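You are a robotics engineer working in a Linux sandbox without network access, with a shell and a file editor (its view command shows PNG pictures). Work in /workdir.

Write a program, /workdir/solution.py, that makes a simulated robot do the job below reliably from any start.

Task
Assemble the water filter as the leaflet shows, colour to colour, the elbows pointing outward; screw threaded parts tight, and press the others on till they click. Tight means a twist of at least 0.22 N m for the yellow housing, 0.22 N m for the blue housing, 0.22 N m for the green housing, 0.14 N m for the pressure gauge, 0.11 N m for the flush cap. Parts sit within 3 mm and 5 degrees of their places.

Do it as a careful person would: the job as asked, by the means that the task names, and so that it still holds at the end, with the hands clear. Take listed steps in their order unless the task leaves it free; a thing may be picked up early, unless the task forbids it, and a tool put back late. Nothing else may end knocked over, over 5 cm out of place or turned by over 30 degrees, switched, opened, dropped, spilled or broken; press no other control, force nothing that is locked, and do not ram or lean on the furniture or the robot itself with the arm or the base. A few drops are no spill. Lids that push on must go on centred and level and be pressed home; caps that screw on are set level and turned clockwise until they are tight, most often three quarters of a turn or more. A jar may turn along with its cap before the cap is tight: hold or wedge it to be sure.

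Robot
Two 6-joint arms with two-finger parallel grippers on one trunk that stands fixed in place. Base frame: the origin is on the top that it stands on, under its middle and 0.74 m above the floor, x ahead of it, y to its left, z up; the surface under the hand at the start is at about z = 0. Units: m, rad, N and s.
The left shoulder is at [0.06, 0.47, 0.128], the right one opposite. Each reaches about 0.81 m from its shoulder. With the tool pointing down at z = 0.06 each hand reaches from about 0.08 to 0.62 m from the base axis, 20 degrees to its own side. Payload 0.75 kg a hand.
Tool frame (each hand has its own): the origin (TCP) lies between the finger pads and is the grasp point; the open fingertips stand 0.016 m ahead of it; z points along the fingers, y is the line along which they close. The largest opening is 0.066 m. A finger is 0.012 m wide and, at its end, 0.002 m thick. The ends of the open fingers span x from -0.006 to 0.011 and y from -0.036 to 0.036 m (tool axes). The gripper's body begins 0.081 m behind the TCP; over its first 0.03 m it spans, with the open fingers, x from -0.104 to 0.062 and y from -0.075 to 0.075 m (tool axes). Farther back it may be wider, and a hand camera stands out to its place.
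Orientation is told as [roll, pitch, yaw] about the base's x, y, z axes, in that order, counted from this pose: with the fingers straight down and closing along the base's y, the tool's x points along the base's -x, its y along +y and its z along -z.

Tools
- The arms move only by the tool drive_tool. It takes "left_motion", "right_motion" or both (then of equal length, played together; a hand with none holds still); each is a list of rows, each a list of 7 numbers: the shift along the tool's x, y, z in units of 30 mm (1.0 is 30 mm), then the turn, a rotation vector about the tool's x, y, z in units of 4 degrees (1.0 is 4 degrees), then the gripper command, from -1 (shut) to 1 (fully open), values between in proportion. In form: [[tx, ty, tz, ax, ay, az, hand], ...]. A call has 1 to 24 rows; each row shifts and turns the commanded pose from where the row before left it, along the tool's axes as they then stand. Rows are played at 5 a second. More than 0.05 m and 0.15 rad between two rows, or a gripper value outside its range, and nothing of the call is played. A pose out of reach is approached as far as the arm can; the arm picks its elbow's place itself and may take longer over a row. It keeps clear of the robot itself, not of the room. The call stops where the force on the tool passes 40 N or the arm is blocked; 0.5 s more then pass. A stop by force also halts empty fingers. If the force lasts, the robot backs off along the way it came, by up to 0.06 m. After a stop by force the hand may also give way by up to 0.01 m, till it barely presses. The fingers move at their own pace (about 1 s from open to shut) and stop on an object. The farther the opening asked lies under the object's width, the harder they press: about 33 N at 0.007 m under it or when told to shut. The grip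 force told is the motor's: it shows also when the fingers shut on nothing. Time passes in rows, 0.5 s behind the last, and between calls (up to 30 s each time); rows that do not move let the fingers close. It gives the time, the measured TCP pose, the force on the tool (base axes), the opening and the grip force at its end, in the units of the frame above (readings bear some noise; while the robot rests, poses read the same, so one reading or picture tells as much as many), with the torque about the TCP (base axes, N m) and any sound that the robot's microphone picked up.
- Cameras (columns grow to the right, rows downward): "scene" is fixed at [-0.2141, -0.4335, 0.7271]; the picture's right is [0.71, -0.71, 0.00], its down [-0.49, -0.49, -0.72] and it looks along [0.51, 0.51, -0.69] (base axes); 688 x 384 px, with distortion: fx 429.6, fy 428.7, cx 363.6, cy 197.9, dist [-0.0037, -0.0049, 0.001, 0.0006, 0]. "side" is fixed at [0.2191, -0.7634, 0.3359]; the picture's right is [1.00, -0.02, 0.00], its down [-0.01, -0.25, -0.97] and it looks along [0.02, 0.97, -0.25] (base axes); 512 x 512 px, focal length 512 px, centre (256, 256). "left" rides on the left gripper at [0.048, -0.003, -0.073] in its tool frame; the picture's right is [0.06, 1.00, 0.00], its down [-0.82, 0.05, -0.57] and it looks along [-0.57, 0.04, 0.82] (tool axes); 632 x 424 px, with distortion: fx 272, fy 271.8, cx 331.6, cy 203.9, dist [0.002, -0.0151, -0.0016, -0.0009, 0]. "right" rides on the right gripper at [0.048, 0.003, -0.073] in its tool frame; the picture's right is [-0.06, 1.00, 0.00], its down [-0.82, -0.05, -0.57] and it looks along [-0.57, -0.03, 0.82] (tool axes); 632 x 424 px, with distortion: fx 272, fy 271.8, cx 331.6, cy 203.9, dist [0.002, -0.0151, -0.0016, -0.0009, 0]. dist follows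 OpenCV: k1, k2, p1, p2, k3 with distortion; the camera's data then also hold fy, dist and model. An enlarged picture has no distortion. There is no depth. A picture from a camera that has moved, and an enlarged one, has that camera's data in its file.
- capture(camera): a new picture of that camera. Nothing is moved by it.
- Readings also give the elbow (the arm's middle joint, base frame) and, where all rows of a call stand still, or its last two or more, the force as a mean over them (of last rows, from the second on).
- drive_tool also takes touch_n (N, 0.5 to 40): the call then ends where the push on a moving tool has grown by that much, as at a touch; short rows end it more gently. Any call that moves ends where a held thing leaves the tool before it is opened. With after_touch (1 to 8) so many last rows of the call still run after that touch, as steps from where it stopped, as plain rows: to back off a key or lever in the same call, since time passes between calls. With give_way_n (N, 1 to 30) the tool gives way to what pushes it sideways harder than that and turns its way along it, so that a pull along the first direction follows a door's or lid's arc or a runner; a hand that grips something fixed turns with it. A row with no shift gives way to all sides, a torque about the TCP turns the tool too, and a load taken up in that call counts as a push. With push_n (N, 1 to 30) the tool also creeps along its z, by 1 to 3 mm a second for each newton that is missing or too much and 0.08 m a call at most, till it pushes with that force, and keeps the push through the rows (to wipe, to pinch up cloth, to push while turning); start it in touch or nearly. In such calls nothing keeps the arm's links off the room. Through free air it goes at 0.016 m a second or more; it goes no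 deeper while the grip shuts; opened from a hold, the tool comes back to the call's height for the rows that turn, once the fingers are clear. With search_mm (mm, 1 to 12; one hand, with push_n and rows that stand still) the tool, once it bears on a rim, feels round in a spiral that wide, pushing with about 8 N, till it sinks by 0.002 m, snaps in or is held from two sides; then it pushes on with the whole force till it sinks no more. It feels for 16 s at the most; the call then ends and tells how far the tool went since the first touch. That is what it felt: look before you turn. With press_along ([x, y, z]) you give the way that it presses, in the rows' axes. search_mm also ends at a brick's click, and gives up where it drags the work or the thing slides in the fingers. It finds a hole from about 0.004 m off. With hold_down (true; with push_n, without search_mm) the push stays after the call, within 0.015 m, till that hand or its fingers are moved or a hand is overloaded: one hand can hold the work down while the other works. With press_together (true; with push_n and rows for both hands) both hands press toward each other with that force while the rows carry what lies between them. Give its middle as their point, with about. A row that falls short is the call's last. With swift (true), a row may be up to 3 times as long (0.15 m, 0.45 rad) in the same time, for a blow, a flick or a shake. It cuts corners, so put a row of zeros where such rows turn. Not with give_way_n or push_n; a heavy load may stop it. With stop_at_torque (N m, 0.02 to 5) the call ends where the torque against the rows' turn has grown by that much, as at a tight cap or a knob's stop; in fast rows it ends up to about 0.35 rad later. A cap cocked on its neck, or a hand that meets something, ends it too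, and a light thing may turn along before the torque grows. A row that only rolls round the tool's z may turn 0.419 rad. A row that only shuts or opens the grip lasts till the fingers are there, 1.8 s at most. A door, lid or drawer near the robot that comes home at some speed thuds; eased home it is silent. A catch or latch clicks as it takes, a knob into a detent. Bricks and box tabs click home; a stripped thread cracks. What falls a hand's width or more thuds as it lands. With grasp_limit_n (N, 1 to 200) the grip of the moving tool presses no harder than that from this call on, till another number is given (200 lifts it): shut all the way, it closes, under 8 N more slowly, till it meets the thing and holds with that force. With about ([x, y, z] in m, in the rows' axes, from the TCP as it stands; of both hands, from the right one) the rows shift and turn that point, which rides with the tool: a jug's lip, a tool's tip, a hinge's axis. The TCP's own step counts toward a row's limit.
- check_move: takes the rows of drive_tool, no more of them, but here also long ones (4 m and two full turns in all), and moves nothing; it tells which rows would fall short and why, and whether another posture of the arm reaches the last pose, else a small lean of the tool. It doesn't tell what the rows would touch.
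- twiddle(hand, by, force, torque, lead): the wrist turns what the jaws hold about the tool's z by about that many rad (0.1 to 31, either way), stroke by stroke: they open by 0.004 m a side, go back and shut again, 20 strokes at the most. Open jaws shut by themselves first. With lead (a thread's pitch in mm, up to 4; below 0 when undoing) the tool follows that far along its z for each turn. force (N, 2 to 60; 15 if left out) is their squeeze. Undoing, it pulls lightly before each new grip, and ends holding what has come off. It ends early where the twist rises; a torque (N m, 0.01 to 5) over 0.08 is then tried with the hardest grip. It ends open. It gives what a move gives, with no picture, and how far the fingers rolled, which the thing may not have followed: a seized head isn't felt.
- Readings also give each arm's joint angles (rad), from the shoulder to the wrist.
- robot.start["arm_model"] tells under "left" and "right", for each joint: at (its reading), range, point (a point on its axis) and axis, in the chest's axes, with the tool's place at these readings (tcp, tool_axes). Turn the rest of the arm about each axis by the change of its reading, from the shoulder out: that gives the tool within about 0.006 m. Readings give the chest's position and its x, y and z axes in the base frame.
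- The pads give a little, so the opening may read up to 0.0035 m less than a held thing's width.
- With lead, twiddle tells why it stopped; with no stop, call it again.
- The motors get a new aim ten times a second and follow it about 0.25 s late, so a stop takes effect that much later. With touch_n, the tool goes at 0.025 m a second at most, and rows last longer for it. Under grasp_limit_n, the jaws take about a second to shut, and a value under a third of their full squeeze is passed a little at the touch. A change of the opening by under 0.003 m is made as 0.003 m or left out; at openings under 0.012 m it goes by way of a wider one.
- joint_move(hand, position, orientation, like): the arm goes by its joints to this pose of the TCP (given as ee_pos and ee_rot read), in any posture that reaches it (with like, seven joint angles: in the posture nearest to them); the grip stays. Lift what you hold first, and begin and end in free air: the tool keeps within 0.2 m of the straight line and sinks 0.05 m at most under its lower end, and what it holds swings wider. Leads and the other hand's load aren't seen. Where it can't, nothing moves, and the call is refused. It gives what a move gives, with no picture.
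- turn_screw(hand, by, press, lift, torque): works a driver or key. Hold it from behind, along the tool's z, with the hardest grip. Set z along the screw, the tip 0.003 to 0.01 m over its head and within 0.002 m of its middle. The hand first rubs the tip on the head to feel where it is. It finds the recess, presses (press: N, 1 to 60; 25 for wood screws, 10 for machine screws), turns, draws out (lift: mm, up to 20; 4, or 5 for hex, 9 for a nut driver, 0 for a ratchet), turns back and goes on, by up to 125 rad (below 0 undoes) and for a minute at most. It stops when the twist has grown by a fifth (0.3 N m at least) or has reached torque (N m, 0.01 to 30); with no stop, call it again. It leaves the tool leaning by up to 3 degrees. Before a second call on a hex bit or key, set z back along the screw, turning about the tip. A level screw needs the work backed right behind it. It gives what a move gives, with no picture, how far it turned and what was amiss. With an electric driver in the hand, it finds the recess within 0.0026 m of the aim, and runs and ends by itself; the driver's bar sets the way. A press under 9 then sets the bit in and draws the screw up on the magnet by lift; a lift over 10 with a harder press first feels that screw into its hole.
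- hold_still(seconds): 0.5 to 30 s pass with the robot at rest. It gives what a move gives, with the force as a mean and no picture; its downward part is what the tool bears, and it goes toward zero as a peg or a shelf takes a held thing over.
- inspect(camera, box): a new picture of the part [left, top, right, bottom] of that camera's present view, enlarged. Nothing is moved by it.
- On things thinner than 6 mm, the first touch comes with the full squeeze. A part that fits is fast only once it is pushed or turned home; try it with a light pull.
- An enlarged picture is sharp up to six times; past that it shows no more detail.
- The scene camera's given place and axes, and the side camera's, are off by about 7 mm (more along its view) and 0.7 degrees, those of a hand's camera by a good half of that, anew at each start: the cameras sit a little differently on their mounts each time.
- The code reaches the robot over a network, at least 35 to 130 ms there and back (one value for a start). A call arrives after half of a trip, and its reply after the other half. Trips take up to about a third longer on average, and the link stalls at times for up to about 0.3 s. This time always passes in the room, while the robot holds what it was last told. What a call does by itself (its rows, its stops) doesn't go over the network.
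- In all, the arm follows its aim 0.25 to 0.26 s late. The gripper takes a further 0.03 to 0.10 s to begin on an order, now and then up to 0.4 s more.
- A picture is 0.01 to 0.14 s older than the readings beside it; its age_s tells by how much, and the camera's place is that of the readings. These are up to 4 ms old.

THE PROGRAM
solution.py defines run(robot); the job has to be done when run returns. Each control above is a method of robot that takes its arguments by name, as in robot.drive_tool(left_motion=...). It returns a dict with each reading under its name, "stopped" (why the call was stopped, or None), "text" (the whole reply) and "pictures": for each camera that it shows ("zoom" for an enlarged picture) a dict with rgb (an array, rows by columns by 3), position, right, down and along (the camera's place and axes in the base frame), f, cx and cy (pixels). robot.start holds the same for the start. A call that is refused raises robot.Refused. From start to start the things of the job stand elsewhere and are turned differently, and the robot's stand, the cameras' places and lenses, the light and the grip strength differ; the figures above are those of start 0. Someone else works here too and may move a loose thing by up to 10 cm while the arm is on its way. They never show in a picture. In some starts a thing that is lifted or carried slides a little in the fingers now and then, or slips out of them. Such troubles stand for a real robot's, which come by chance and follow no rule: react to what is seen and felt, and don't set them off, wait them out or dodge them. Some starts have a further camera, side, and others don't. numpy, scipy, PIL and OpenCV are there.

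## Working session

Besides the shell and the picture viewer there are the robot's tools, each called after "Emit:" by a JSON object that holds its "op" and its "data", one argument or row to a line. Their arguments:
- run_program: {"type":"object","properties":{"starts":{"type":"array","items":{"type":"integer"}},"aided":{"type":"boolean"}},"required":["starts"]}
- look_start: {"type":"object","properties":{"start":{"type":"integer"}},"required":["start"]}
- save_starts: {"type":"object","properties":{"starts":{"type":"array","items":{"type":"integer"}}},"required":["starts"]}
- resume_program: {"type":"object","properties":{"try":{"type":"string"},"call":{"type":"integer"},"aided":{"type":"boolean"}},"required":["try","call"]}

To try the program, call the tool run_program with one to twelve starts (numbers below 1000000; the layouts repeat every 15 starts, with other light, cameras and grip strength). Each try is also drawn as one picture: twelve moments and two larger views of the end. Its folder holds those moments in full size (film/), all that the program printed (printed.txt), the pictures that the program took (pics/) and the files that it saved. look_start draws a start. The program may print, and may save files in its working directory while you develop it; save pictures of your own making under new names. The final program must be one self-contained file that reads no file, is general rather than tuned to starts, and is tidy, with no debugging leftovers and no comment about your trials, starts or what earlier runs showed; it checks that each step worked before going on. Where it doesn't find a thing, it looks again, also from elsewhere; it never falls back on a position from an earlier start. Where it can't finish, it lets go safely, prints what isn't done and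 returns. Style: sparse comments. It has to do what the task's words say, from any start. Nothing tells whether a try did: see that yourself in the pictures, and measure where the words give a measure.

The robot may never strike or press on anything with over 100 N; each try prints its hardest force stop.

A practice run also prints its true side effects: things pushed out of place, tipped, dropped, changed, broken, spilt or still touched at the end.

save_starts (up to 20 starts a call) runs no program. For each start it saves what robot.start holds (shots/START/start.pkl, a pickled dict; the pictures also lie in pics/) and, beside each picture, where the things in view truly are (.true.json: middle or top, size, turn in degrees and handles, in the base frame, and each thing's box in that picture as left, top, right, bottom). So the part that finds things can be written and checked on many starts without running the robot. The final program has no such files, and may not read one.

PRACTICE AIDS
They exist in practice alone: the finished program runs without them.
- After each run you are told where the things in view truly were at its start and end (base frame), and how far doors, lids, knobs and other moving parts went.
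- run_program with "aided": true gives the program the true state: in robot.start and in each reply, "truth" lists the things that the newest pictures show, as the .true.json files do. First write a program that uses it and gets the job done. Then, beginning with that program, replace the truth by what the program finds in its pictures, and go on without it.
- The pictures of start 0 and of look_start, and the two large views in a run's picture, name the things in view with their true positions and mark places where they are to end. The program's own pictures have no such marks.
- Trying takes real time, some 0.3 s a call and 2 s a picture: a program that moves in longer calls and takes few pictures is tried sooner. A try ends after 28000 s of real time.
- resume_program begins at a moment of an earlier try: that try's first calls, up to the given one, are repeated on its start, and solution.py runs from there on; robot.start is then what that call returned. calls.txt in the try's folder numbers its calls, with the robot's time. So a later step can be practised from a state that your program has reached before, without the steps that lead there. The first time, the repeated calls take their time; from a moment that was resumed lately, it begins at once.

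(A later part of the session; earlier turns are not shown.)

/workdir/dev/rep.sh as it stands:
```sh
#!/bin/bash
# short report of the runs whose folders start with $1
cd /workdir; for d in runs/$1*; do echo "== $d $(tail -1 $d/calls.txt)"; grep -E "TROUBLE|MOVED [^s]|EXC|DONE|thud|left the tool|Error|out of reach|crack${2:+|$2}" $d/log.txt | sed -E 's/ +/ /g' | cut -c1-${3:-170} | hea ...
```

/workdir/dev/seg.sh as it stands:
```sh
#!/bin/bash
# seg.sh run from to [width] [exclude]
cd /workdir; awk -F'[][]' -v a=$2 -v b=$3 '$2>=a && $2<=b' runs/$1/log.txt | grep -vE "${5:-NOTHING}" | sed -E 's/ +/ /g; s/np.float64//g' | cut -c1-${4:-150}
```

Emit:
{"op": "run_program", "data": {
  "starts": [80,85,47,49,65,90,91,92,93,94,95,97],
  "aided": true
}}

```text
start 80: the program ran to its end; ended at 2074 s after 1329 calls; force stops 0; side effects: none; picture: runs/087_start80/film.png
truly, at the start (base frame, m): seal ring middle [0.415, 0.117, 0.029], turned -88.0 degrees; seal ring middle [0.417, 0.029, 0.029], turned -88.0 degrees; seal ring middle [0.42, -0.059, 0.029], turned -88.0 degrees; yellow cartridge middle [0.425, 0.337, 0.05], turned -86.0 degrees; yellow housing middle [0.499, -0.182, 0.063], turned -95.0 degrees; vent cap middle [0.139, -0.113, 0.009], turned -117.0 degrees; blue cartridge middle [0.31, 0.397, 0.05], turned -74.0 degrees; blue housing middle [0.41, -0.219, 0.063], turned -107.0 degrees; vent cap middle [0.324, -0.239, 0.009], turned -59.0 degrees; green cartridge middle [0.421, 0.244, 0.05], turned -66.0 degrees; green housing middle [0.313, -0.175, 0.063], turned -112.0 degrees; vent cap middle [0.181, -0.253, 0.009], turned -55.0 degrees; orange elbow middle [0.316, 0.299, 0.019], turned -176.0 degrees; teal elbow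 middle [0.199, 0.328, 0.019], turned 18.0 degrees; tap grip middle [0.344, 0.241, 0.015], turned 7.0 degrees; pressure gauge middle [0.158, 0.221, 0.016], turned -63.0 degrees
truly, at the end (base frame, m): seal ring middle [0.312, 0.134, 0.038], turned -155.0 degrees; seal ring middle [0.31, 0.041, 0.038], turned -154.0 degrees; seal ring middle [0.31, -0.05, 0.038], turned -25.0 degrees; yellow cartridge middle [0.311, 0.133, 0.086], turned -136.0 degrees; yellow housing middle [0.311, 0.133, 0.103], turned 137.0 degrees; vent cap middle [0.311, 0.133, 0.165], turned -86.0 degrees; blue cartridge middle [0.31, 0.041, 0.086], turned -118.0 degrees; blue housing middle [0.31, 0.041, 0.103], turned -154.0 degrees; vent cap middle [0.31, 0.041, 0.165], turned -44.0 degrees; green cartridge middle [0.309, -0.051, 0.086], turned -126.0 degrees; green housing middle [0.309, -0.051, 0.103], turned 52.0 degrees; vent cap middle [0.309, -0.051, 0.165], turned -55.0 degrees; orange elbow middle [0.24, 0.172, 0.055], turned -90.0 degrees; teal elbow middle [0.236, -0.088, 0.055], turned -93.0 degrees; tap grip middle [0.239, 0.104, 0.051], turned -89.0 degrees; flush cap middle [0.237, -0.02, 0.047], turned 40.0 degrees
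blue housing: the hand was stopped
tap grip: the fingers missed it
tap grip: the fingers missed it
The filter is assembled.

start 85: the program ran to its end; ended at 1512 s after 954 calls; force stops 0; side effects: none; picture: runs/087_start85/film.png
truly, at the start (base frame, m): seal ring middle [0.433, 0.15, 0.029], turned -97.0 degrees; seal ring middle [0.422, 0.063, 0.029], turned -97.0 degrees; seal ring middle [0.412, -0.025, 0.029], turned -97.0 degrees; yellow cartridge middle [0.464, 0.27, 0.05], turned -82.0 degrees; yellow housing middle [0.452, -0.29, 0.063], turned -73.0 degrees; vent cap middle [0.131, -0.096, 0.009], turned -127.0 degrees; blue cartridge middle [0.412, 0.405, 0.05], turned -122.0 degrees; blue housing middle [0.411, -0.2, 0.063], turned -108.0 degrees; vent cap middle [0.287, -0.232, 0.009], turned -113.0 degrees; green cartridge middle [0.387, 0.237, 0.05], turned -90.0 degrees; green housing middle [0.306, -0.173, 0.063], turned -83.0 degrees; vent cap middle [0.128, -0.303, 0.009], turned -87.0 degrees; orange elbow middle [0.32, 0.239, 0.019], turned -176.0 degrees; teal elbow middle [0.318, 0.344, 0.019], turned -19.0 degrees; tap grip middle [0.158, 0.273, 0.015], turned -27.0 degrees; pressure gauge middle [0.232, 0.326, 0.016], turned -91.0 degrees
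truly, at the end (base frame, m): seal ring middle [0.312, 0.132, 0.038], turned -140.0 degrees; seal ring middle [0.312, 0.039, 0.038], turned -153.0 degrees; seal ring middle [0.311, -0.052, 0.038], turned -29.0 degrees; yellow cartridge middle [0.312, 0.132, 0.086], turned -111.0 degrees; yellow housing middle [0.312, 0.132, 0.103], turned 144.0 degrees; vent cap middle [0.312, 0.132, 0.165], turned -97.0 degrees; blue cartridge middle [0.312, 0.04, 0.086], turned -165.0 degrees; blue housing middle [0.312, 0.04, 0.103], turned 102.0 degrees; vent cap middle [0.312, 0.04, 0.165], turned -98.0 degrees; green cartridge middle [0.311, -0.052, 0.086], turned -149.0 degrees; green housing middle [0.311, -0.052, 0.103], turned 82.0 degrees; vent cap middle [0.311, -0.052, 0.165], turned -86.0 degrees; orange elbow middle [0.24, 0.17, 0.055], turned -91.0 degrees; teal elbow middle [0.239, -0.09, 0.055], turned -91.0 degrees; tap grip middle [0.24, 0.102, 0.051], turned 90.0 degrees; pressure gauge middle [0.24, 0.04, 0.052], turned -5.0 degrees
The filter is assembled.

start 47: the program ran to its end; ended at 1829 s after 1165 calls; force stops 0; side effects: none; picture: runs/087_start47/film.png
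truly, at the start (base frame, m): seal ring middle [0.428, 0.116, 0.029], turned -91.0 degrees; seal ring middle [0.426, 0.028, 0.029], turned -91.0 degrees; seal ring middle [0.425, -0.06, 0.029], turned -91.0 degrees; yellow cartridge middle [0.397, 0.316, 0.05], turned -78.0 degrees; yellow housing middle [0.453, -0.302, 0.063], turned -56.0 degrees; vent cap middle [0.216, -0.155, 0.009], turned -74.0 degrees; blue cartridge middle [0.488, 0.315, 0.05], turned -90.0 degrees; blue housing middle [0.408, -0.178, 0.063], turned -106.0 degrees; vent cap middle [0.164, -0.188, 0.009], turned -54.0 degrees; green cartridge middle [0.471, 0.259, 0.05], turned -76.0 degrees; green housing middle [0.31, -0.196, 0.063], turned -79.0 degrees; vent cap middle [0.295, -0.311, 0.009], turned -70.0 degrees; orange elbow middle [0.406, 0.228, 0.019], turned 157.0 degrees; teal elbow middle [0.312, 0.316, 0.019], turned 3.0 degrees; tap grip middle [0.228, 0.239, 0.015], turned -12.0 degrees; pressure gauge middle [0.146, 0.249, 0.016], turned -79.0 degrees
truly, at the end (base frame, m): seal ring middle [0.311, 0.132, 0.038], turned -140.0 degrees; seal ring middle [0.313, 0.04, 0.038], turned -153.0 degrees; seal ring middle [0.311, -0.052, 0.038], turned -32.0 degrees; yellow cartridge middle [0.312, 0.132, 0.086], turned -108.0 degrees; yellow housing middle [0.312, 0.132, 0.103], turned 179.0 degrees; vent cap middle [0.312, 0.132, 0.165], turned -46.0 degrees; blue cartridge middle [0.312, 0.04, 0.086], turned -45.0 degrees; blue housing middle [0.312, 0.04, 0.103], turned 90.0 degrees; vent cap middle [0.312, 0.04, 0.165], turned -67.0 degrees; green cartridge middle [0.312, -0.052, 0.086], turned -136.0 degrees; green housing middle [0.312, -0.052, 0.103], turned 85.0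 degrees; vent cap middle [0.312, -0.052, 0.165], turned -55.0 degrees; orange elbow middle [0.24, 0.17, 0.055], turned -88.0 degrees; teal elbow middle [0.239, -0.09, 0.055], turned -92.0 degrees; tap grip middle [0.24, 0.102, 0.051], turned 89.0 degrees; pressure gauge middle [0.24, 0.04, 0.052], turned 50.0 degrees
pressure gauge: it does not go on
The filter is assembled.

start 49: the program ran to its end; ended at 2179 s after 1372 calls; force stops 0; side effects: none; picture: runs/087_start49/film.png
truly, at the start (base frame, m): seal ring middle [0.445, 0.124, 0.029], turned -93.0 degrees; seal ring middle [0.44, 0.036, 0.029], turned -93.0 degrees; seal ring middle [0.436, -0.052, 0.029], turned -93.0 degrees; yellow cartridge middle [0.516, 0.308, 0.05], turned -56.0 degrees; yellow housing middle [0.413, -0.29, 0.063], turned -59.0 degrees; vent cap middle [0.178, -0.155, 0.009], turned -88.0 degrees; blue cartridge middle [0.382, 0.419, 0.05], turned -112.0 degrees; blue housing middle [0.435, -0.158, 0.063], turned -64.0 degrees; vent cap middle [0.207, -0.216, 0.009], turned -75.0 degrees; green cartridge middle [0.403, 0.246, 0.05], turned -118.0 degrees; green housing middle [0.311, -0.192, 0.063], turned -85.0 degrees; vent cap middle [0.149, -0.273, 0.009], turned -57.0 degrees; orange elbow middle [0.337, 0.238, 0.019], turned 174.0 degrees; teal elbow middle [0.273, 0.341, 0.019], turned -7.0 degrees; tap grip middle [0.209, 0.29, 0.015], turned 27.0 degrees; pressure gauge middle [0.144, 0.337, 0.016], turned -117.0 degrees
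truly, at the end (base frame, m): seal ring middle [0.312, 0.133, 0.038], turned -139.0 degrees; seal ring middle [0.312, 0.04, 0.038], turned -157.0 degrees; seal ring middle [0.311, -0.051, 0.038], turned -33.0 degrees; yellow cartridge middle [0.312, 0.132, 0.087], turned -84.0 degrees; yellow housing middle [0.312, 0.132, 0.103], turned 172.0 degrees; vent cap middle [0.312, 0.132, 0.164], turned -73.0 degrees; blue cartridge middle [0.312, 0.04, 0.086], turned -173.0 degrees; blue housing middle [0.312, 0.04, 0.103], turned 147.0 degrees; vent cap middle [0.312, 0.04, 0.165], turned -75.0 degrees; green cartridge middle [0.312, -0.052, 0.086], turned -169.0 degrees; green housing middle [0.312, -0.052, 0.103], turned 79.0 degrees; vent cap middle [0.312, -0.052, 0.165], turned -58.0 degrees; orange elbow middle [0.24, 0.17, 0.055], turned -90.0 degrees; teal elbow middle [0.239, -0.09, 0.055], turned -92.0 degrees; tap grip middle [0.24, 0.102, 0.051], turned 91.0 degrees; pressure gauge middle [0.24, 0.04, 0.052], turned 133.0 degrees
orange elbow: the hand was stopped
orange elbow: the hand was stopped
orange elbow: it is not where it was
The filter is assembled.

start 65: the program ran to its end; ended at 1728 s after 1052 calls; force stops 0; side effects: none; picture: runs/087_start65/film.png
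truly, at the start (base frame, m): seal ring middle [0.415, 0.117, 0.029], turned -88.0 degrees; seal ring middle [0.417, 0.029, 0.029], turned -88.0 degrees; seal ring middle [0.42, -0.059, 0.029], turned -88.0 degrees; yellow cartridge middle [0.425, 0.337, 0.05], turned -86.0 degrees; yellow housing middle [0.499, -0.182, 0.063], turned -95.0 degrees; vent cap middle [0.139, -0.113, 0.009], turned -117.0 degrees; blue cartridge middle [0.31, 0.397, 0.05], turned -74.0 degrees; blue housing middle [0.41, -0.219, 0.063], turned -107.0 degrees; vent cap middle [0.324, -0.239, 0.009], turned -59.0 degrees; green cartridge middle [0.421, 0.244, 0.05], turned -66.0 degrees; green housing middle [0.313, -0.175, 0.063], turned -112.0 degrees; vent cap middle [0.181, -0.253, 0.009], turned -55.0 degrees; orange elbow middle [0.316, 0.299, 0.019], turned -176.0 degrees; teal elbow middle [0.199, 0.328, 0.019], turned 18.0 degrees; tap grip middle [0.344, 0.241, 0.015], turned 7.0 degrees; pressure gauge middle [0.158, 0.221, 0.016], turned -63.0 degrees
truly, at the end (base frame, m): seal ring middle [0.313, 0.133, 0.038], turned -158.0 degrees; seal ring middle [0.312, 0.041, 0.038], turned -155.0 degrees; seal ring middle [0.312, -0.051, 0.038], turned -19.0 degrees; yellow cartridge middle [0.312, 0.133, 0.087], turned -130.0 degrees; yellow housing middle [0.312, 0.133, 0.103], turned 117.0 degrees; vent cap middle [0.312, 0.133, 0.165], turned -85.0 degrees; blue cartridge middle [0.312, 0.041, 0.087], turned -116.0 degrees; blue housing middle [0.312, 0.041, 0.103], turned 114.0 degrees; vent cap middle [0.312, 0.041, 0.165], turned -44.0 degrees; green cartridge middle [0.311, -0.051, 0.086], turned -126.0 degrees; green housing middle [0.311, -0.051, 0.103], turned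 56.0 degrees; vent cap middle [0.311, -0.051, 0.165], turned -55.0 degrees; orange elbow middle [0.24, 0.171, 0.055], turned -88.0 degrees; teal elbow middle [0.239, -0.089, 0.055], turned -91.0 degrees; tap grip middle [0.24, 0.103, 0.051], turned 91.0 degrees; pressure gauge middle [0.24, 0.041, 0.052], turned 53.0 degrees
blue housing: the hand was stopped
The filter is assembled.

start 90: the program ran to its end; ended at 1409 s after 930 calls; force stops 0; side effects: none; picture: runs/087_start90/film.png
truly, at the start (base frame, m): seal ring middle [0.322, 0.096, 0.029], turned -92.0 degrees; seal ring middle [0.318, 0.008, 0.029], turned -92.0 degrees; seal ring middle [0.315, -0.08, 0.029], turned -92.0 degrees; yellow cartridge middle [0.307, 0.317, 0.05], turned -81.0 degrees; yellow housing middle [0.441, -0.24, 0.063], turned -72.0 degrees; vent cap middle [0.102, -0.147, 0.009], turned -88.0 degrees; blue cartridge middle [0.285, 0.393, 0.05], turned -59.0 degrees; blue housing middle [0.333, -0.197, 0.063], turned -58.0 degrees; vent cap middle [0.169, -0.155, 0.009], turned -122.0 degrees; green cartridge middle [0.348, 0.255, 0.05], turned -99.0 degrees; green housing middle [0.239, -0.239, 0.063], turned -88.0 degrees; vent cap middle [0.109, -0.245, 0.009], turned -108.0 degrees; orange elbow middle [0.29, 0.249, 0.019], turned -155.0 degrees; teal elbow middle [0.128, 0.314, 0.019], turned 6.0 degrees; tap grip middle [0.189, 0.277, 0.015], turned -37.0 degrees; pressure gauge middle [0.04, 0.329, 0.016], turned -70.0 degrees
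truly, at the end (base frame, m): seal ring middle [0.213, 0.132, 0.038], turned -154.0 degrees; seal ring middle [0.213, 0.04, 0.038], turned -171.0 degrees; seal ring middle [0.212, -0.052, 0.038], turned -20.0 degrees; yellow cartridge middle [0.212, 0.132, 0.086], turned -96.0 degrees; yellow housing middle [0.212, 0.132, 0.103], turned 0.0 degrees; vent cap middle [0.212, 0.04, 0.165], turned -103.0 degrees; blue cartridge middle [0.212, 0.04, 0.086], turned -120.0 degrees; blue housing middle [0.212, 0.04, 0.103], turned 120.0 degrees; vent cap middle [0.212, 0.132, 0.165], turned -138.0 degrees; green cartridge middle [0.212, -0.052, 0.086], turned -131.0 degrees; green housing middle [0.212, -0.052, 0.103], turned 73.0 degrees; vent cap middle [0.212, -0.052, 0.165], turned -110.0 degrees; orange elbow middle [0.14, 0.17, 0.055], turned -88.0 degrees; teal elbow middle [0.14, -0.09, 0.055], turned -91.0 degrees; tap grip middle [0.14, 0.102, 0.051], turned 90.0 degrees; pressure gauge middle [0.14, 0.04, 0.052], turned -117.0 degrees
The filter is assembled.

start 91: the program ran to its end; ended at 1542 s after 989 calls; force stops 0; side effects: none; picture: runs/087_start91/film.png
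truly, at the start (base frame, m): seal ring middle [0.421, 0.106, 0.029], turned -91.0 degrees; seal ring middle [0.42, 0.018, 0.029], turned -91.0 degrees; seal ring middle [0.418, -0.07, 0.029], turned -91.0 degrees; yellow cartridge middle [0.438, 0.328, 0.05], turned -97.0 degrees; yellow housing middle [0.426, -0.273, 0.063], turned -107.0 degrees; vent cap middle [0.155, -0.08, 0.009], turned -75.0 degrees; blue cartridge middle [0.344, 0.391, 0.05], turned -95.0 degrees; blue housing middle [0.437, -0.164, 0.063], turned -84.0 degrees; vent cap middle [0.148, -0.19, 0.009], turned -118.0 degrees; green cartridge middle [0.448, 0.265, 0.05], turned -92.0 degrees; green housing middle [0.318, -0.204, 0.063], turned -99.0 degrees; vent cap middle [0.189, -0.236, 0.009], turned -116.0 degrees; orange elbow middle [0.354, 0.271, 0.019], turned 154.0 degrees; teal elbow middle [0.318, 0.33, 0.019], turned -18.0 degrees; tap grip middle [0.153, 0.207, 0.015], turned -31.0 degrees; pressure gauge middle [0.202, 0.346, 0.016], turned -88.0 degrees
truly, at the end (base frame, m): seal ring middle [0.312, 0.134, 0.038], turned -140.0 degrees; seal ring middle [0.313, 0.041, 0.038], turned -155.0 degrees; seal ring middle [0.311, -0.051, 0.038], turned -34.0 degrees; yellow cartridge middle [0.312, 0.133, 0.086], turned -81.0 degrees; yellow housing middle [0.312, 0.133, 0.103], turned 124.0 degrees; vent cap middle [0.312, 0.133, 0.165], turned -60.0 degrees; blue cartridge middle [0.312, 0.041, 0.086], turned -139.0 degrees; blue housing middle [0.312, 0.041, 0.103], turned 126.0 degrees; vent cap middle [0.312, 0.041, 0.165], turned -134.0 degrees; green cartridge middle [0.312, -0.051, 0.086], turned -165.0 degrees; green housing middle [0.312, -0.051, 0.103], turned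 65.0 degrees; vent cap middle [0.312, -0.051, 0.165], turned -116.0 degrees; orange elbow middle [0.24, 0.171, 0.055], turned -88.0 degrees; teal elbow middle [0.24, -0.089, 0.055], turned -89.0 degrees; tap grip middle [0.24, 0.103, 0.051], turned 89.0 degrees; pressure gauge middle [0.24, 0.041, 0.052], turned 30.0 degrees
The filter is assembled.

start 92: the program ran to its end; ended at 1808 s after 1049 calls; force stops 0; side effects: none; picture: runs/087_start92/film.png
truly, at the start (base frame, m): seal ring middle [0.428, 0.116, 0.029], turned -91.0 degrees; seal ring middle [0.426, 0.028, 0.029], turned -91.0 degrees; seal ring middle [0.425, -0.06, 0.029], turned -91.0 degrees; yellow cartridge middle [0.397, 0.316, 0.05], turned -78.0 degrees; yellow housing middle [0.453, -0.302, 0.063], turned -56.0 degrees; vent cap middle [0.216, -0.155, 0.009], turned -74.0 degrees; blue cartridge middle [0.488, 0.315, 0.05], turned -90.0 degrees; blue housing middle [0.408, -0.178, 0.063], turned -106.0 degrees; vent cap middle [0.164, -0.188, 0.009], turned -54.0 degrees; green cartridge middle [0.471, 0.259, 0.05], turned -76.0 degrees; green housing middle [0.31, -0.196, 0.063], turned -79.0 degrees; vent cap middle [0.295, -0.311, 0.009], turned -70.0 degrees; orange elbow middle [0.406, 0.228, 0.019], turned 157.0 degrees; teal elbow middle [0.312, 0.316, 0.019], turned 3.0 degrees; tap grip middle [0.228, 0.239, 0.015], turned -12.0 degrees; pressure gauge middle [0.146, 0.249, 0.016], turned -79.0 degrees
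truly, at the end (base frame, m): seal ring middle [0.312, 0.133, 0.038], turned -138.0 degrees; seal ring middle [0.313, 0.04, 0.038], turned -157.0 degrees; seal ring middle [0.312, -0.051, 0.038], turned -34.0 degrees; yellow cartridge middle [0.311, 0.133, 0.087], turned -108.0 degrees; yellow housing middle [0.311, 0.133, 0.103], turned -169.0 degrees; vent cap middle [0.311, 0.133, 0.165], turned -44.0 degrees; blue cartridge middle [0.312, 0.041, 0.086], turned -45.0 degrees; blue housing middle [0.312, 0.041, 0.103], turned 123.0 degrees; vent cap middle [0.312, 0.041, 0.165], turned -69.0 degrees; green cartridge middle [0.312, -0.051, 0.086], turned -152.0 degrees; green housing middle [0.312, -0.051, 0.103], turned 86.0 degrees; vent cap middle [0.312, -0.051, 0.165], turned -56.0 degrees; orange elbow middle [0.239, 0.17, 0.055], turned -88.0 degrees; teal elbow middle [0.24, -0.09, 0.055], turned -91.0 degrees; tap grip middle [0.24, 0.102, 0.051], turned -87.0 degrees; pressure gauge middle [0.24, 0.04, 0.052], turned 37.0 degrees
tap grip: it is not where it was
The filter is assembled.

start 93: the program ran to its end; ended at 1631 s after 1024 calls; force stops 0; side effects: none; picture: runs/087_start93/film.png
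truly, at the start (base frame, m): seal ring middle [0.407, 0.071, 0.029], turned -89.0 degrees; seal ring middle [0.409, -0.017, 0.029], turned -89.0 degrees; seal ring middle [0.41, -0.105, 0.029], turned -89.0 degrees; yellow cartridge middle [0.378, 0.265, 0.05], turned -91.0 degrees; yellow housing middle [0.448, -0.307, 0.063], turned -109.0 degrees; vent cap middle [0.196, -0.171, 0.009], turned -98.0 degrees; blue cartridge middle [0.511, 0.38, 0.05], turned -69.0 degrees; blue housing middle [0.409, -0.188, 0.063], turned -98.0 degrees; vent cap middle [0.153, -0.207, 0.009], turned -81.0 degrees; green cartridge middle [0.411, 0.198, 0.05], turned -87.0 degrees; green housing middle [0.309, -0.214, 0.063], turned -106.0 degrees; vent cap middle [0.15, -0.283, 0.009], turned -118.0 degrees; orange elbow middle [0.418, 0.143, 0.019], turned 178.0 degrees; teal elbow middle [0.313, 0.256, 0.019], turned -33.0 degrees; tap grip middle [0.227, 0.265, 0.015], turned 19.0 degrees; pressure gauge middle [0.158, 0.226, 0.016], turned -91.0 degrees
truly, at the end (base frame, m): seal ring middle [0.311, 0.132, 0.038], turned -142.0 degrees; seal ring middle [0.311, 0.041, 0.038], turned -26.0 degrees; seal ring middle [0.312, -0.051, 0.038], turned -35.0 degrees; yellow cartridge middle [0.312, 0.133, 0.086], turned -118.0 degrees; yellow housing middle [0.312, 0.133, 0.103], turned 125.0 degrees; vent cap middle [0.312, 0.133, 0.165], turned -115.0 degrees; blue cartridge middle [0.312, 0.041, 0.087], turned -113.0 degrees; blue housing middle [0.312, 0.041, 0.103], turned 128.0 degrees; vent cap middle [0.312, 0.041, 0.165], turned -95.0 degrees; green cartridge middle [0.312, -0.051, 0.086], turned -132.0 degrees; green housing middle [0.312, -0.051, 0.103], turned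 56.0 degrees; vent cap middle [0.312, -0.051, 0.165], turned -117.0 degrees; orange elbow middle [0.24, 0.171, 0.055], turned -90.0 degrees; teal elbow middle [0.24, -0.089, 0.055], turned -90.0 degrees; tap grip middle [0.24, 0.103, 0.051], turned 90.0 degrees; pressure gauge middle [0.24, 0.041, 0.052], turned 27.0 degrees
The filter is assembled.

start 94: the program ran to its end; ended at 1636 s after 1006 calls; force stops 0; side effects: none; picture: runs/087_start94/film.png
truly, at the start (base frame, m): seal ring middle [0.445, 0.124, 0.029], turned -93.0 degrees; seal ring middle [0.44, 0.036, 0.029], turned -93.0 degrees; seal ring middle [0.436, -0.052, 0.029], turned -93.0 degrees; yellow cartridge middle [0.516, 0.308, 0.05], turned -56.0 degrees; yellow housing middle [0.413, -0.29, 0.063], turned -59.0 degrees; vent cap middle [0.178, -0.155, 0.009], turned -88.0 degrees; blue cartridge middle [0.382, 0.419, 0.05], turned -112.0 degrees; blue housing middle [0.435, -0.158, 0.063], turned -64.0 degrees; vent cap middle [0.207, -0.216, 0.009], turned -75.0 degrees; green cartridge middle [0.403, 0.246, 0.05], turned -118.0 degrees; green housing middle [0.311, -0.192, 0.063], turned -85.0 degrees; vent cap middle [0.149, -0.273, 0.009], turned -57.0 degrees; orange elbow middle [0.337, 0.238, 0.019], turned 174.0 degrees; teal elbow middle [0.273, 0.341, 0.019], turned -7.0 degrees; tap grip middle [0.209, 0.29, 0.015], turned 27.0 degrees; pressure gauge middle [0.144, 0.337, 0.016], turned -117.0 degrees
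truly, at the end (base frame, m): seal ring middle [0.313, 0.133, 0.038], turned -138.0 degrees; seal ring middle [0.313, 0.04, 0.038], turned -155.0 degrees; seal ring middle [0.312, -0.052, 0.038], turned -35.0 degrees; yellow cartridge middle [0.312, 0.132, 0.086], turned -86.0 degrees; yellow housing middle [0.312, 0.132, 0.103], turned 173.0 degrees; vent cap middle [0.312, 0.132, 0.165], turned -73.0 degrees; blue cartridge middle [0.312, 0.04, 0.086], turned -158.0 degrees; blue housing middle [0.312, 0.04, 0.103], turned 146.0 degrees; vent cap middle [0.312, 0.04, 0.165], turned -58.0 degrees; green cartridge middle [0.312, -0.052, 0.086], turned -178.0 degrees; green housing middle [0.312, -0.052, 0.103], turned 78.0 degrees; vent cap middle [0.312, -0.052, 0.165], turned -57.0 degrees; orange elbow middle [0.24, 0.17, 0.055], turned -91.0 degrees; teal elbow middle [0.239, -0.09, 0.055], turned -91.0 degrees; tap grip middle [0.24, 0.102, 0.051], turned 91.0 degrees; pressure gauge middle [0.24, 0.04, 0.052], turned 132.0 degrees
vent cap on the blue housing: it is not where it was
The filter is assembled.

start 95: the program ran to its end; ended at 1472 s after 920 calls; force stops 0; side effects: none; picture: runs/087_start95/film.png
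truly, at the start (base frame, m): seal ring middle [0.415, 0.117, 0.029], turned -88.0 degrees; seal ring middle [0.417, 0.029, 0.029], turned -88.0 degrees; seal ring middle [0.42, -0.059, 0.029], turned -88.0 degrees; yellow cartridge middle [0.425, 0.337, 0.05], turned -86.0 degrees; yellow housing middle [0.499, -0.182, 0.063], turned -95.0 degrees; vent cap middle [0.139, -0.113, 0.009], turned -117.0 degrees; blue cartridge middle [0.31, 0.397, 0.05], turned -74.0 degrees; blue housing middle [0.41, -0.219, 0.063], turned -107.0 degrees; vent cap middle [0.324, -0.239, 0.009], turned -59.0 degrees; green cartridge middle [0.421, 0.244, 0.05], turned -66.0 degrees; green housing middle [0.313, -0.175, 0.063], turned -112.0 degrees; vent cap middle [0.181, -0.253, 0.009], turned -55.0 degrees; orange elbow middle [0.316, 0.299, 0.019], turned -176.0 degrees; teal elbow middle [0.199, 0.328, 0.019], turned 18.0 degrees; tap grip middle [0.344, 0.241, 0.015], turned 7.0 degrees; pressure gauge middle [0.158, 0.221, 0.016], turned -63.0 degrees
truly, at the end (base frame, m): seal ring middle [0.313, 0.133, 0.038], turned -155.0 degrees; seal ring middle [0.312, 0.041, 0.038], turned -155.0 degrees; seal ring middle [0.311, -0.052, 0.038], turned -26.0 degrees; yellow cartridge middle [0.312, 0.133, 0.087], turned -131.0 degrees; yellow housing middle [0.312, 0.133, 0.103], turned 114.0 degrees; vent cap middle [0.312, 0.133, 0.165], turned -86.0 degrees; blue cartridge middle [0.311, 0.041, 0.086], turned -117.0 degrees; blue housing middle [0.311, 0.041, 0.103], turned 102.0 degrees; vent cap middle [0.311, 0.041, 0.165], turned -44.0 degrees; green cartridge middle [0.31, -0.051, 0.086], turned -126.0 degrees; green housing middle [0.31, -0.051, 0.103], turned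 57.0 degrees; vent cap middle [0.31, -0.051, 0.165], turned -55.0 degrees; orange elbow middle [0.24, 0.172, 0.055], turned -90.0 degrees; teal elbow middle [0.238, -0.088, 0.055], turned -91.0 degrees; tap grip middle [0.24, 0.104, 0.051], turned 90.0 degrees; pressure gauge middle [0.239, 0.042, 0.052], turned 53.0 degrees
The filter is assembled.

start 97: the program ran to its end; ended at 1512 s after 970 calls; force stops 0; side effects: none; picture: runs/087_start97/film.png
truly, at the start (base frame, m): seal ring middle [0.442, 0.184, 0.029], turned -85.0 degrees; seal ring middle [0.449, 0.096, 0.029], turned -85.0 degrees; seal ring middle [0.456, 0.009, 0.029], turned -85.0 degrees; yellow cartridge middle [0.384, 0.266, 0.05], turned -100.0 degrees; yellow housing middle [0.409, -0.278, 0.063], turned -113.0 degrees; vent cap middle [0.161, -0.107, 0.009], turned -109.0 degrees; blue cartridge middle [0.501, 0.378, 0.05], turned -117.0 degrees; blue housing middle [0.483, -0.098, 0.063], turned -79.0 degrees; vent cap middle [0.179, -0.238, 0.009], turned -94.0 degrees; green cartridge middle [0.456, 0.267, 0.05], turned -74.0 degrees; green housing middle [0.35, -0.172, 0.063], turned -111.0 degrees; vent cap middle [0.304, -0.31, 0.009], turned -127.0 degrees; orange elbow middle [0.32, 0.277, 0.019], turned 165.0 degrees; teal elbow middle [0.324, 0.355, 0.019], turned -9.0 degrees; tap grip middle [0.218, 0.266, 0.015], turned 10.0 degrees; pressure gauge middle [0.106, 0.29, 0.016], turned -117.0 degrees
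truly, at the end (base frame, m): seal ring middle [0.312, 0.132, 0.038], turned -146.0 degrees; seal ring middle [0.312, -0.052, 0.038], turned -140.0 degrees; seal ring middle [0.312, 0.04, 0.038], turned -156.0 degrees; yellow cartridge middle [0.312, 0.132, 0.086], turned -143.0 degrees; yellow housing middle [0.312, 0.132, 0.103], turned 125.0 degrees; vent cap middle [0.312, 0.132, 0.165], turned -78.0 degrees; blue cartridge middle [0.312, 0.04, 0.086], turned -161.0 degrees; blue housing middle [0.312, 0.04, 0.103], turned 117.0 degrees; vent cap middle [0.312, 0.04, 0.165], turned -93.0 degrees; green cartridge middle [0.311, -0.052, 0.086], turned -132.0 degrees; green housing middle [0.311, -0.052, 0.103], turned 52.0 degrees; vent cap middle [0.311, -0.052, 0.165], turned -96.0 degrees; orange elbow middle [0.24, 0.17, 0.055], turned -90.0 degrees; teal elbow middle [0.239, -0.09, 0.055], turned -90.0 degrees; tap grip middle [0.24, 0.102, 0.051], turned 89.0 degrees; pressure gauge middle [0.24, 0.04, 0.052], turned -27.0 degrees
The filter is assembled.
```

```bash
cd /workdir; dev/rep.sh 087 "force on the tool|blocked" 220 12; grep "END pressure\|END flush" runs/087_*/log.txt | cut -c1-140
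```

```text
== runs/087_start47 1165 1828.6 s drive_tool
[856] TROUBLE pressure gauge it does not go on [([0.241, 0.04, 0.065], 35.0, 9)]
[1164] DONE 17 MB 226
== runs/087_start49 1372 2179.0 s drive_tool
[1001] drive_tool stopped in row 1 (left hand): the held thing left the tool; the commanded pose is now the measured one stopped in row 1 (left hand): the held thing left the tool; the commanded pose is now the measured 
[1003] TROUBLE orange elbow the hand was stopped [([0.337, 0.239, 0.019], 171.0, 0)]
[1082] MOVED orange elbow [0.446, 0.282, 0.019] 178 by 116.67 hand 110.18
[1082] drive_tool stopped in row 13 (left hand): the held thing left the tool; the commanded pose is now the measured one stopped in row 13 (left hand): the held thing left the tool; the commanded pose is now the measure
[1084] TROUBLE orange elbow the hand was stopped [([0.445, 0.283, 0.019], 33.0, 180)]
[1168] MOVED orange elbow [0.524, 0.319, 0.012] 95 by 22.56 hand 64.45
[1169] MOVED orange elbow [0.518, 0.321, 0.01] 95 by 6.63 hand 141.97
[1171] TROUBLE orange elbow it is not where it was [([0.518, 0.321, 0.01], -14.0, 95)]
[1371] DONE 17 MB 226
== runs/087_start65 1052 1727.9 s drive_tool
[381] MOVED blue housing [0.162, -0.035, 0.063] 0 by 6.08 hand 75.81
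[383] drive_tool stopped in row 1 (left hand): the held thing left the tool; the commanded pose is now the measured one stopped in row 1 (left hand): the held thing left the tool; the commanded pose is now the measured o
[385] TROUBLE blue housing the hand was stopped [([0.162, -0.035, 0.063], -68.0, 0)]
[1051] DONE 17 MB 226
== runs/087_start80 1329 2074.0 s drive_tool
[390] MOVED blue housing [0.08, 0.05, 0.027] 90 by 135.57 hand 233.47
[390] drive_tool stopped in row 5 (left hand): the held thing left the tool; the commanded pose is now the measured one stopped in row 5 (left hand): the held thing left the tool; the commanded pose is now the measured o
[392] TROUBLE blue housing the hand was stopped [([0.081, 0.05, 0.027], -179.0, 90)]
[1045] TROUBLE tap grip the fingers missed it [([0.239, 0.105, 0.052], 89.0, 0)]
[1104] TROUBLE tap grip the fingers missed it [([0.239, 0.105, 0.052], 90.0, 1)]
[1328] DONE 17 MB 226
== runs/087_start85 954 1512.1 s drive_tool
[953] DONE 17 MB 223
== runs/087_start90 930 1408.8 s drive_tool
[928] DONE 17 MB 223
== runs/087_start91 989 1541.8 s drive_tool
[988] DONE 17 MB 221
== runs/087_start92 1049 1807.5 s drive_tool
[37] MOVED vent cap [0.295, -0.311, 0.009] 0 by 174.86 hand 340.48
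[44] MOVED vent cap [0.295, -0.311, 0.009] 0 by 174.86 hand 340.48
[55] MOVED vent cap [0.295, -0.311, 0.009] 0 by 174.86 hand 340.48
[63] MOVED vent cap [0.295, -0.311, 0.009] 0 by 174.86 hand 337.04
[75] MOVED vent cap [0.295, -0.311, 0.009] 0 by 174.86 hand 245.59
[184] MOVED vent cap [0.295, -0.311, 0.009] 0 by 174.86 hand 340.53
[189] MOVED vent cap [0.295, -0.311, 0.009] 0 by 174.86 hand 340.53
[287] MOVED vent cap [0.295, -0.311, 0.009] 0 by 174.86 hand 340.06
[354] MOVED vent cap [0.295, -0.311, 0.009] 0 by 174.86 hand 340.0
[401] MOVED vent cap [0.295, -0.311, 0.009] 0 by 174.86 hand 340.09
[512] MOVED vent cap [0.295, -0.311, 0.009] 0 by 385.39 hand 45.02
[833] MOVED tap grip [0.179, 0.255, 0.015] 0 by 51.55 hand 73.99
== runs/087_start93 1024 1631.0 s drive_tool
[1023] DONE 17 MB 225
== runs/087_start94 1006 1636.4 s drive_tool
[482] MOVED vent cap [0.251, -0.257, 0.009] 0 by 60.14 hand 71.05
[483] MOVED vent cap [0.255, -0.261, 0.009] 0 by 5.66 hand 75.6
[483] TROUBLE vent cap on the blue housing it is not where it was [([0.255, -0.261, 0.009], -72.0, 0)]
[484] MOVED vent cap [0.274, -0.279, 0.009] 0 by 26.17 hand 97.32
[1005] DONE 17 MB 224
== runs/087_start95 920 1471.5 s drive_tool
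[919] DONE 17 MB 223
== runs/087_start97 970 1511.9 s drive_tool
[969] DONE 17 MB 222
runs/087_start47/log.txt:[788] END flush cap []
runs/087_start47/log.txt:[1017] END pressure gauge [([0.24, 0.04, 0.052], 50.0, 0)]
runs/087_start49/log.txt:[782] END flush cap []
runs/087_start49/log.txt:[956] END pressure gauge [([0.24, 0.04, 0.052], 133.0, 0)]
runs/087_start65/log.txt:[781] END flush cap []
runs/087_start65/log.txt:[910] END pressure gauge [([0.24, 0.041, 0.052], 53.0, 0)]
runs/087_start80/log.txt:[892] END flush cap []
runs/087_start80/log.txt:[1021] END pressure gauge [([0.238, 0.042, 0.052], 52.0, 0)]
runs/087_start85/log.txt:[711] END flush cap []
runs/087_start85/log.txt:[826] END pressure gauge [([0.24, 0.04, 0.052], -5.0, 0)]
runs/087_start90/log.txt:[666] END flush cap []
runs/087_start90/log.txt:[782] END pressure gauge [([0.14, 0.04, 0.052], -117.0, 0)]
runs/087_start91/log.txt:[699] END flush cap []
runs/087_start91/log.txt:[848] END pressure gauge [([0.24, 0.041, 0.052], 30.0, 0)]
runs/087_start92/log.txt:[684] END flush cap []
runs/087_start92/log.txt:[831] END pressure gauge [([0.24, 0.04, 0.052], 37.0, 0)]
runs/087_start93/log.txt:[747] END flush cap []
runs/087_start93/log.txt:[884] END pressure gauge [([0.24, 0.041, 0.052], 27.0, 0)]
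runs/087_start94/log.txt:[732] END flush cap []
runs/087_start94/log.txt:[875] END pressure gauge [([0.24, 0.04, 0.052], 132.0, 0)]
runs/087_start95/log.txt:[654] END flush cap []
runs/087_start95/log.txt:[763] END pressure gauge [([0.239, 0.042, 0.052], 53.0, 0)]
runs/087_start97/log.txt:[687] END flush cap []
runs/087_start97/log.txt:[837] END pressure gauge [([0.24, 0.04, 0.052], -27.0, 0)]
```

View /workdir/runs/087_start80/film.png

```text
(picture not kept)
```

```bash
cd /workdir; dev/seg.sh 087_start80 1021 1200 170 "found|lower"; echo; dev/seg.sh 087_start47 788 960 170 "found|lower|tighten"
```

```text
[1021] seated [ 0.32 0.42 -0.05 -0. -0. -0. ] 112 0.75 [([0.238, 0.042, 0.052], 52.0, 0)]
[1021] END pressure gauge [([0.238, 0.042, 0.052], 52.0, 0)]
[1021] saved
[1021] STEP tap grip
[1021] direct 1.4 [((0.72), 'left', 0.15), ((1.04), 'left', 0.3), ((2.13), 'left', 0.45), ((3.41), 'right', 0.6)]
[1021] plan 1.4 2.0 left 0.3 0.0 [236.11 106.14 35.12] 0.0
[1024] see [ 1.97 1.21 -1.12 -0. -0. -31.33] 109 0.69
[1026] see [ 0.36 -0.88 -1.2 -0. 0. -2.63] 107 0.68
[1026] at grip [ 0.63 -0.49 1.58]
[1027] shut 10.9 [-0.57 0. -0.08 0. -0.2 0. ]
[1029] in hand [-1.91 0.69 -0.8 1.76 -1.92 -0. ] 60 0.83 60 54
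[1032] in hand [ 0.07 -0.06 0.05 -2.65 2.81 -0. ] 50 0.7 50 55
[1032] fix [ 1.58 -2.47 0. -0.72 -0.03 12.14] 93 0.93
[1034] in hand [-0.07 0.01 0.02 1. 2.03 -0. ] 42 0.59 42 41
[1034] fix [-0.32 -0.12 -0.04 0.48 0.52 1.58] 70 0.91
[1038] touch [0.61 0.11 9.4 ] [-0.9 -1.7 3.4] [([0.239, 0.104, 0.061], 90.0, 0)]
[1039] probe [-0.16 0.52 3.9 ] [ 2.41 -3.86 3.87] [([0.239, 0.105, 0.056], 90.0, 0)]
[1043] seated [ -0.14 0.52 -3.96 0. -0. -88.73] 43 0.27 [([0.239, 0.104, 0.052], 88.0, 0)]
[1045] TROUBLE tap grip the fingers missed it [([0.239, 0.105, 0.052], 89.0, 0)]
[1097] manifold [ -2.2 1.08 0. -0. 0. -13.68] 8 [-5.15 2.64 0.88 0. 0. 0. ]
[1097] saved
[1097] STEP tap grip
[1097] direct 4.35 [((3.64), 'left', 0.6), ((3.72), 'left', 0.15), ((3.89), 'left', 0), ((4.04), 'left', 0.3)]
[1097] plan 4.35 2.0 left 0.6 0.0 [234.75 108.22 35.13] 0.0
[1100] see [ 2.66 2.1 1.85 0. -0. 78.47] 65 0.41
[1102] see [-1.61 0.25 1.29 0. -0. -3.65] 74 0.47
[1103] at grip [-0.21 -1.17 1.59]
[1104] TROUBLE tap grip the fingers missed it [([0.239, 0.105, 0.052], 90.0, 1)]
[1161] manifold [-0.09 0.24 -0. 0. -0. 1.22] 8 [-2.94 1.55 0.87 0. -0. -0. ]
[1161] saved
[1161] STEP tap grip
[1161] direct 7.35 [((3.72), 'left', 0.15), ((3.89), 'left', 0), ((4.04), 'left', 0.3), ((6.64), 'left', 0.6)]
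[1162] plan 6.74 2.0 left 0.0 0.0 [120. 40. 0.] 0.0
[1166] see [-0.97 -0.92 1.4 0. 0. 3.08] 49 0.44
[1168] see [ 0.45 -0.12 0.66 -0. -0. 2.17] 60 0.54
[1168] at grip [-0.23 0.31 0.25]
[1169] shut 10.9 [-0.04 0. -0.79 0. 1.08 0. ]
[1171] in hand [ 2.29 0.24 -1.26 6.31 71.57 -0.05] 62 0.93 21 62
[1173] in hand [ -0.48 0.14 -0.12 -0.84 -14.46 0. ] 45 0.87 45 51
[1177] direct 3.72 [((3.72), 'left', 0.15), ((3.89), 'left', 0), ((4.04), 'left', 0.3), ((6.64), 'left', 0.6)]
[1177] plan 3.72 2.0 left 0.15 0.0 [234.75 108.22 35.13] 0.0
[1179] see [ 0.08 -1.31 -0.67 -0. 0. 29.51] 106 0.73
[1181] see [ 0.24 -0.52 -0.92 -0. 0. -5.26] 114 0.72
[1182] at grip [-0.62 -0.89 -0.11]
[1183] shut 10.9 [-0.98 0. -0.57 0. -0.08 0. ]
[1185] in hand [ 0.02 0.56 -0.1 4.85 2.51 -0. ] 55 0.71 55 56
[1187] in hand [ 0.01 -0.05 0. 1.69 1.81 0. ] 51 0.65 51 53
[1187] fix [ 0.16 -0.45 -0.24 0.37 0.15 0.09] 71 0.96
[1189] in hand [ 0.01 0.04 0.01 1.86 -0.12 0. ] 45 0.57 45 44
[1189] fix [-0.09 -0.04 0.17 0.48 0.33 -1. ] 66 0.93
[1194] touch [ 0.31 0.64 10.04] [-1.3 -0.8 3.2] [([0.239, 0.104, 0.062], -91.0, 1)]
[1195] probe [-0.21 0.86 3.83] [ 1.71 -2.78 3.97] [([0.239, 0.105, 0.055], -91.0, 1)]
[1199] seated [-0.17 -0.31 1.51 0. 0. 28. ] 60 0.41 [([0.239, 0.104, 0.052], -90.0, 0)]

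[788] seated [ 0.05 0.04 0.5 0. 0. -0. ] 45 0.45 []
[788] END flush cap []
[788] saved
[788] STEP pressure gauge
[788] direct 1.72 [(1.71, 'left', 0.15), (1.71, 'right', 0.15), (1.77, 'left', 0.3), (1.77, 'right', 0.3)]
[788] plan 1.72 2.0 left 0.15 0.0 [237.73 39.38 35.37] 0.0
[791] see [-0.69 0.67 -0.48 -0. -0. 0. ] 81 0.55
[794] see [-0.36 -0.34 -0.48 -0. -0. 0. ] 79 0.53
[796] at grip [1.01 0.01 0.66]
[797] shut 38.5 [-0.93 0. -1.14 -0. -1.61 0. ]
[799] in hand [-0.04 0.52 -0.2 -2.73 -2.52 0. ] 51 0.53 51 51
[801] in hand [ -0.5 0.03 0.29 -1.43 -10.76 -0. ] 89 0.93 89 90
[801] fix [ 0.98 0.97 -0.88 0.07 0.3 0.3 ] 43 0.84
[803] in hand [-0.09 0.04 0.12 -1.16 -1.57 0. ] 81 0.84 81 81
[803] fix [-0.1 0.07 0.77 -1.34 0.01 1.67] 33 0.75
[809] touch [-0.25 -1.18 11.19] [ 1.3 -4.2 12.2] [([0.239, 0.038, 0.064], 36.0, 0)]
[810] probe [-0.4 -1.53 11.08] [-0.92 0.4 19.07] [([0.239, 0.038, 0.064], 37.0, 0)]
[812] in hand [-0.18 -0.03 -0.03 0.46 -9.91 0. ] 84 0.87 84 83
[812] fix [-0.02 0.07 0.49 -0.1 0.15 -0.68] 31 0.7
[814] touch [-0.14 -0.59 11.74] [ 0.2 -2.1 11.9] [([0.239, 0.038, 0.064], 36.0, 0)]
[815] probe [-3.38 -3.31 10.12] [-2.64 1.11 16.66] [([0.237, 0.037, 0.063], 36.0, 10)]
[817] in hand [ 1.09 0.11 4.82 0.42 -5.93 0. ] 44 0.39 19 44
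[817] fix [-0.32 0.22 -0.03 -0.13 0.12 0.3 ] 23 0.51
[821] touch [-0.51 -1.22 8.18] [ 0. -0.4 2.6] [([0.241, 0.039, 0.066], 36.0, 10)]
[822] probe [-0.41 -1.42 6.98] [-0.02 -0.23 14.36] [([0.241, 0.039, 0.065], 36.0, 10)]
[824] in hand [ 0.11 -0.09 -0.28 -0.39 1.78 -0. ] 38 0.36 38 41
[824] fix [ 0.09 -0.21 -0.27 -0.1 0.18 -0.96] 30 0.61
[828] touch [-0.33 0.6 8.37] [-0.4 -1.8 2.3] [([0.241, 0.041, 0.066], 36.0, 10)]
[829] probe [-0.51 0.13 7.27] [ 0.57 -1.81 15.44] [([0.241, 0.041, 0.065], 36.0, 10)]
[831] in hand [ 0.11 0.03 -0.2 -0.49 2.22 -0. ] 39 0.37 39 40
[831] fix [-0.09 -0.45 0.83 -0.05 -0.12 -0.03] 23 0.43
[834] touch [-0.82 0.09 9.78] [ 0.3 -1.1 2.6] [([0.24, 0.041, 0.067], 36.0, 10)]
[835] probe [-0.89 0.12 8.08] [ 0.52 -2.52 15.03] [([0.24, 0.041, 0.065], 36.0, 10)]
[837] in hand [-0.1 0.01 -0.13 -0.05 -2.28 -0. ] 44 0.42 44 43
[837] fix [-0.08 0.47 -0.48 -0.32 0.19 0.76] 22 0.48
[840] touch [ 0.98 -1.48 9.84] [ 0.8 -1.2 3.1] [([0.242, 0.039, 0.067], 35.0, 10)]
[841] probe [ 0.72 -1.42 7.74] [-0.12 -0.09 13.28] [([0.242, 0.039, 0.065], 35.0, 10)]
[843] in hand [ 0.07 -0.04 -0.3 0.19 0.62 -0. ] 34 0.32 34 29
[843] fix [ 0.31 0.03 0.09 -0.45 0.06 0.15] 36 0.71
[846] touch [-0.66 0.6 9.42] [ 0.8 -1.2 3. ] [([0.24, 0.041, 0.066], 35.0, 10)]
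[847] probe [-0.61 0.7 8.02] [ 1.21 -2.5 14.88] [([0.24, 0.041, 0.065], 35.0, 10)]
[849] in hand [-0.06 0. -0.1 0.53 -0.75 -0. ] 41 0.39 41 44
[849] fix [-0.46 -0.26 0.19 0.13 -0.03 -0.27] 22 0.44
[855] touch [-0.27 -0.1 9.52] [ 0.1 -1. 2.6] [([0.241, 0.041, 0.066], 35.0, 10)]
[856] probe [-0.1 -0.78 8.32] [-0.04 0.64 14. ] [([0.241, 0.04, 0.065], 35.0, 9)]
[856] TROUBLE pressure gauge it does not go on [([0.241, 0.04, 0.065], 35.0, 9)]
[859] in hand [-0.08 -0.03 -0.08 0.23 -1.08 0. ] 36 0.34 36 39
[865] in hand [ -3.36 -0.05 -3.75 1.01 -34.43 0.01] 35 0.37 23 35
[917] manifold [ 0.12 -0.78 -0. -0. -0. -0.36] 9 [-3.73 1. 0.63 0. 0. 0. ]
[917] stray pressure gauge 0.91 [118. 218. 0.]
[917] stray pressure gauge 0.57 [324. 180. 35.37]
[917] stray pressure gauge 0.43 [ 324. -100. 35.37]
[917] stray pressure gauge 0.41 [294. 18. 155.37]
[917] stray pressure gauge 0.34 [342. 592. 0.]
[917] stray pressure gauge 0.34 [326. 88. 35.37]
[917] stray pressure gauge 0.32 [ 216. -118. 0.]
[917] stray pressure gauge 0.31 [296. -30. 155.37]
[917] stray pressure gauge 0.31 [304. 184. 35.37]
[929] study [(72, 1.0), (84, 0.55), (84, 0.54), (79, 0.51), (78, 0.5)] [117.85 218.19 16.05] 0.0 [([0.119, 0.219, 0.016], -82.0, 0)]
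[929] saved
[929] STEP pressure gauge
[929] direct 2.41 [(1.71, 'right', 0.15), (1.77, 'right', 0.3), (2.4, 'left', 0.45), (2.51, 'left', 0.3)]
[929] plan 2.41 2.0 left 0.45 0.0 [237.73 39.38 35.37] 0.0
[932] see [ 0.13 -0.54 -0.5 -0. -0. -0. ] 76 0.5
[934] see [-0.39 -0.42 -0.33 -0. -0. -0. ] 78 0.51
[936] at grip [ 0.18 -0.29 -0.31]
[937] shut 38.3 [-0.35 0. -0.15 -0. 1.57 0. ]
[939] in hand [ 0.5 0.39 -0.3 5.86 -3.06 -0.01] 58 0.59 58 60
[941] in hand [-0.4 -0.01 0.49 0.64 -3.43 -0. ] 79 0.8 79 80
[941] fix [ 0.85 0.75 0.49 -1. -1.83 2.53] 47 0.76
[943] in hand [-0.06 -0.01 -0.03 -0.4 -2.48 -0. ] 74 0.75 74 75
[943] fix [-0.37 -0.06 -0.92 0.51 0.7 -2.04] 29 0.56
[946] touch [ 0.69 -1.01 10.84] [-0.6 1.3 4.9] [([0.24, 0.039, 0.064], 50.0, 1)]
[947] probe [0.12 0.1 3.74] [-0.14 0.6 9.55] [([0.24, 0.04, 0.057], 50.0, 0)]
[947] stroke 1.03 2.0
[949] turned True 0.04 [ 0.71 -0.44 3.17] [([0.24, 0.04, 0.056], -65.0, 0)]
[956] turned True 0.01 [-0. 0.92 2.68] [([0.24, 0.04, 0.056], -179.0, 0)]
```

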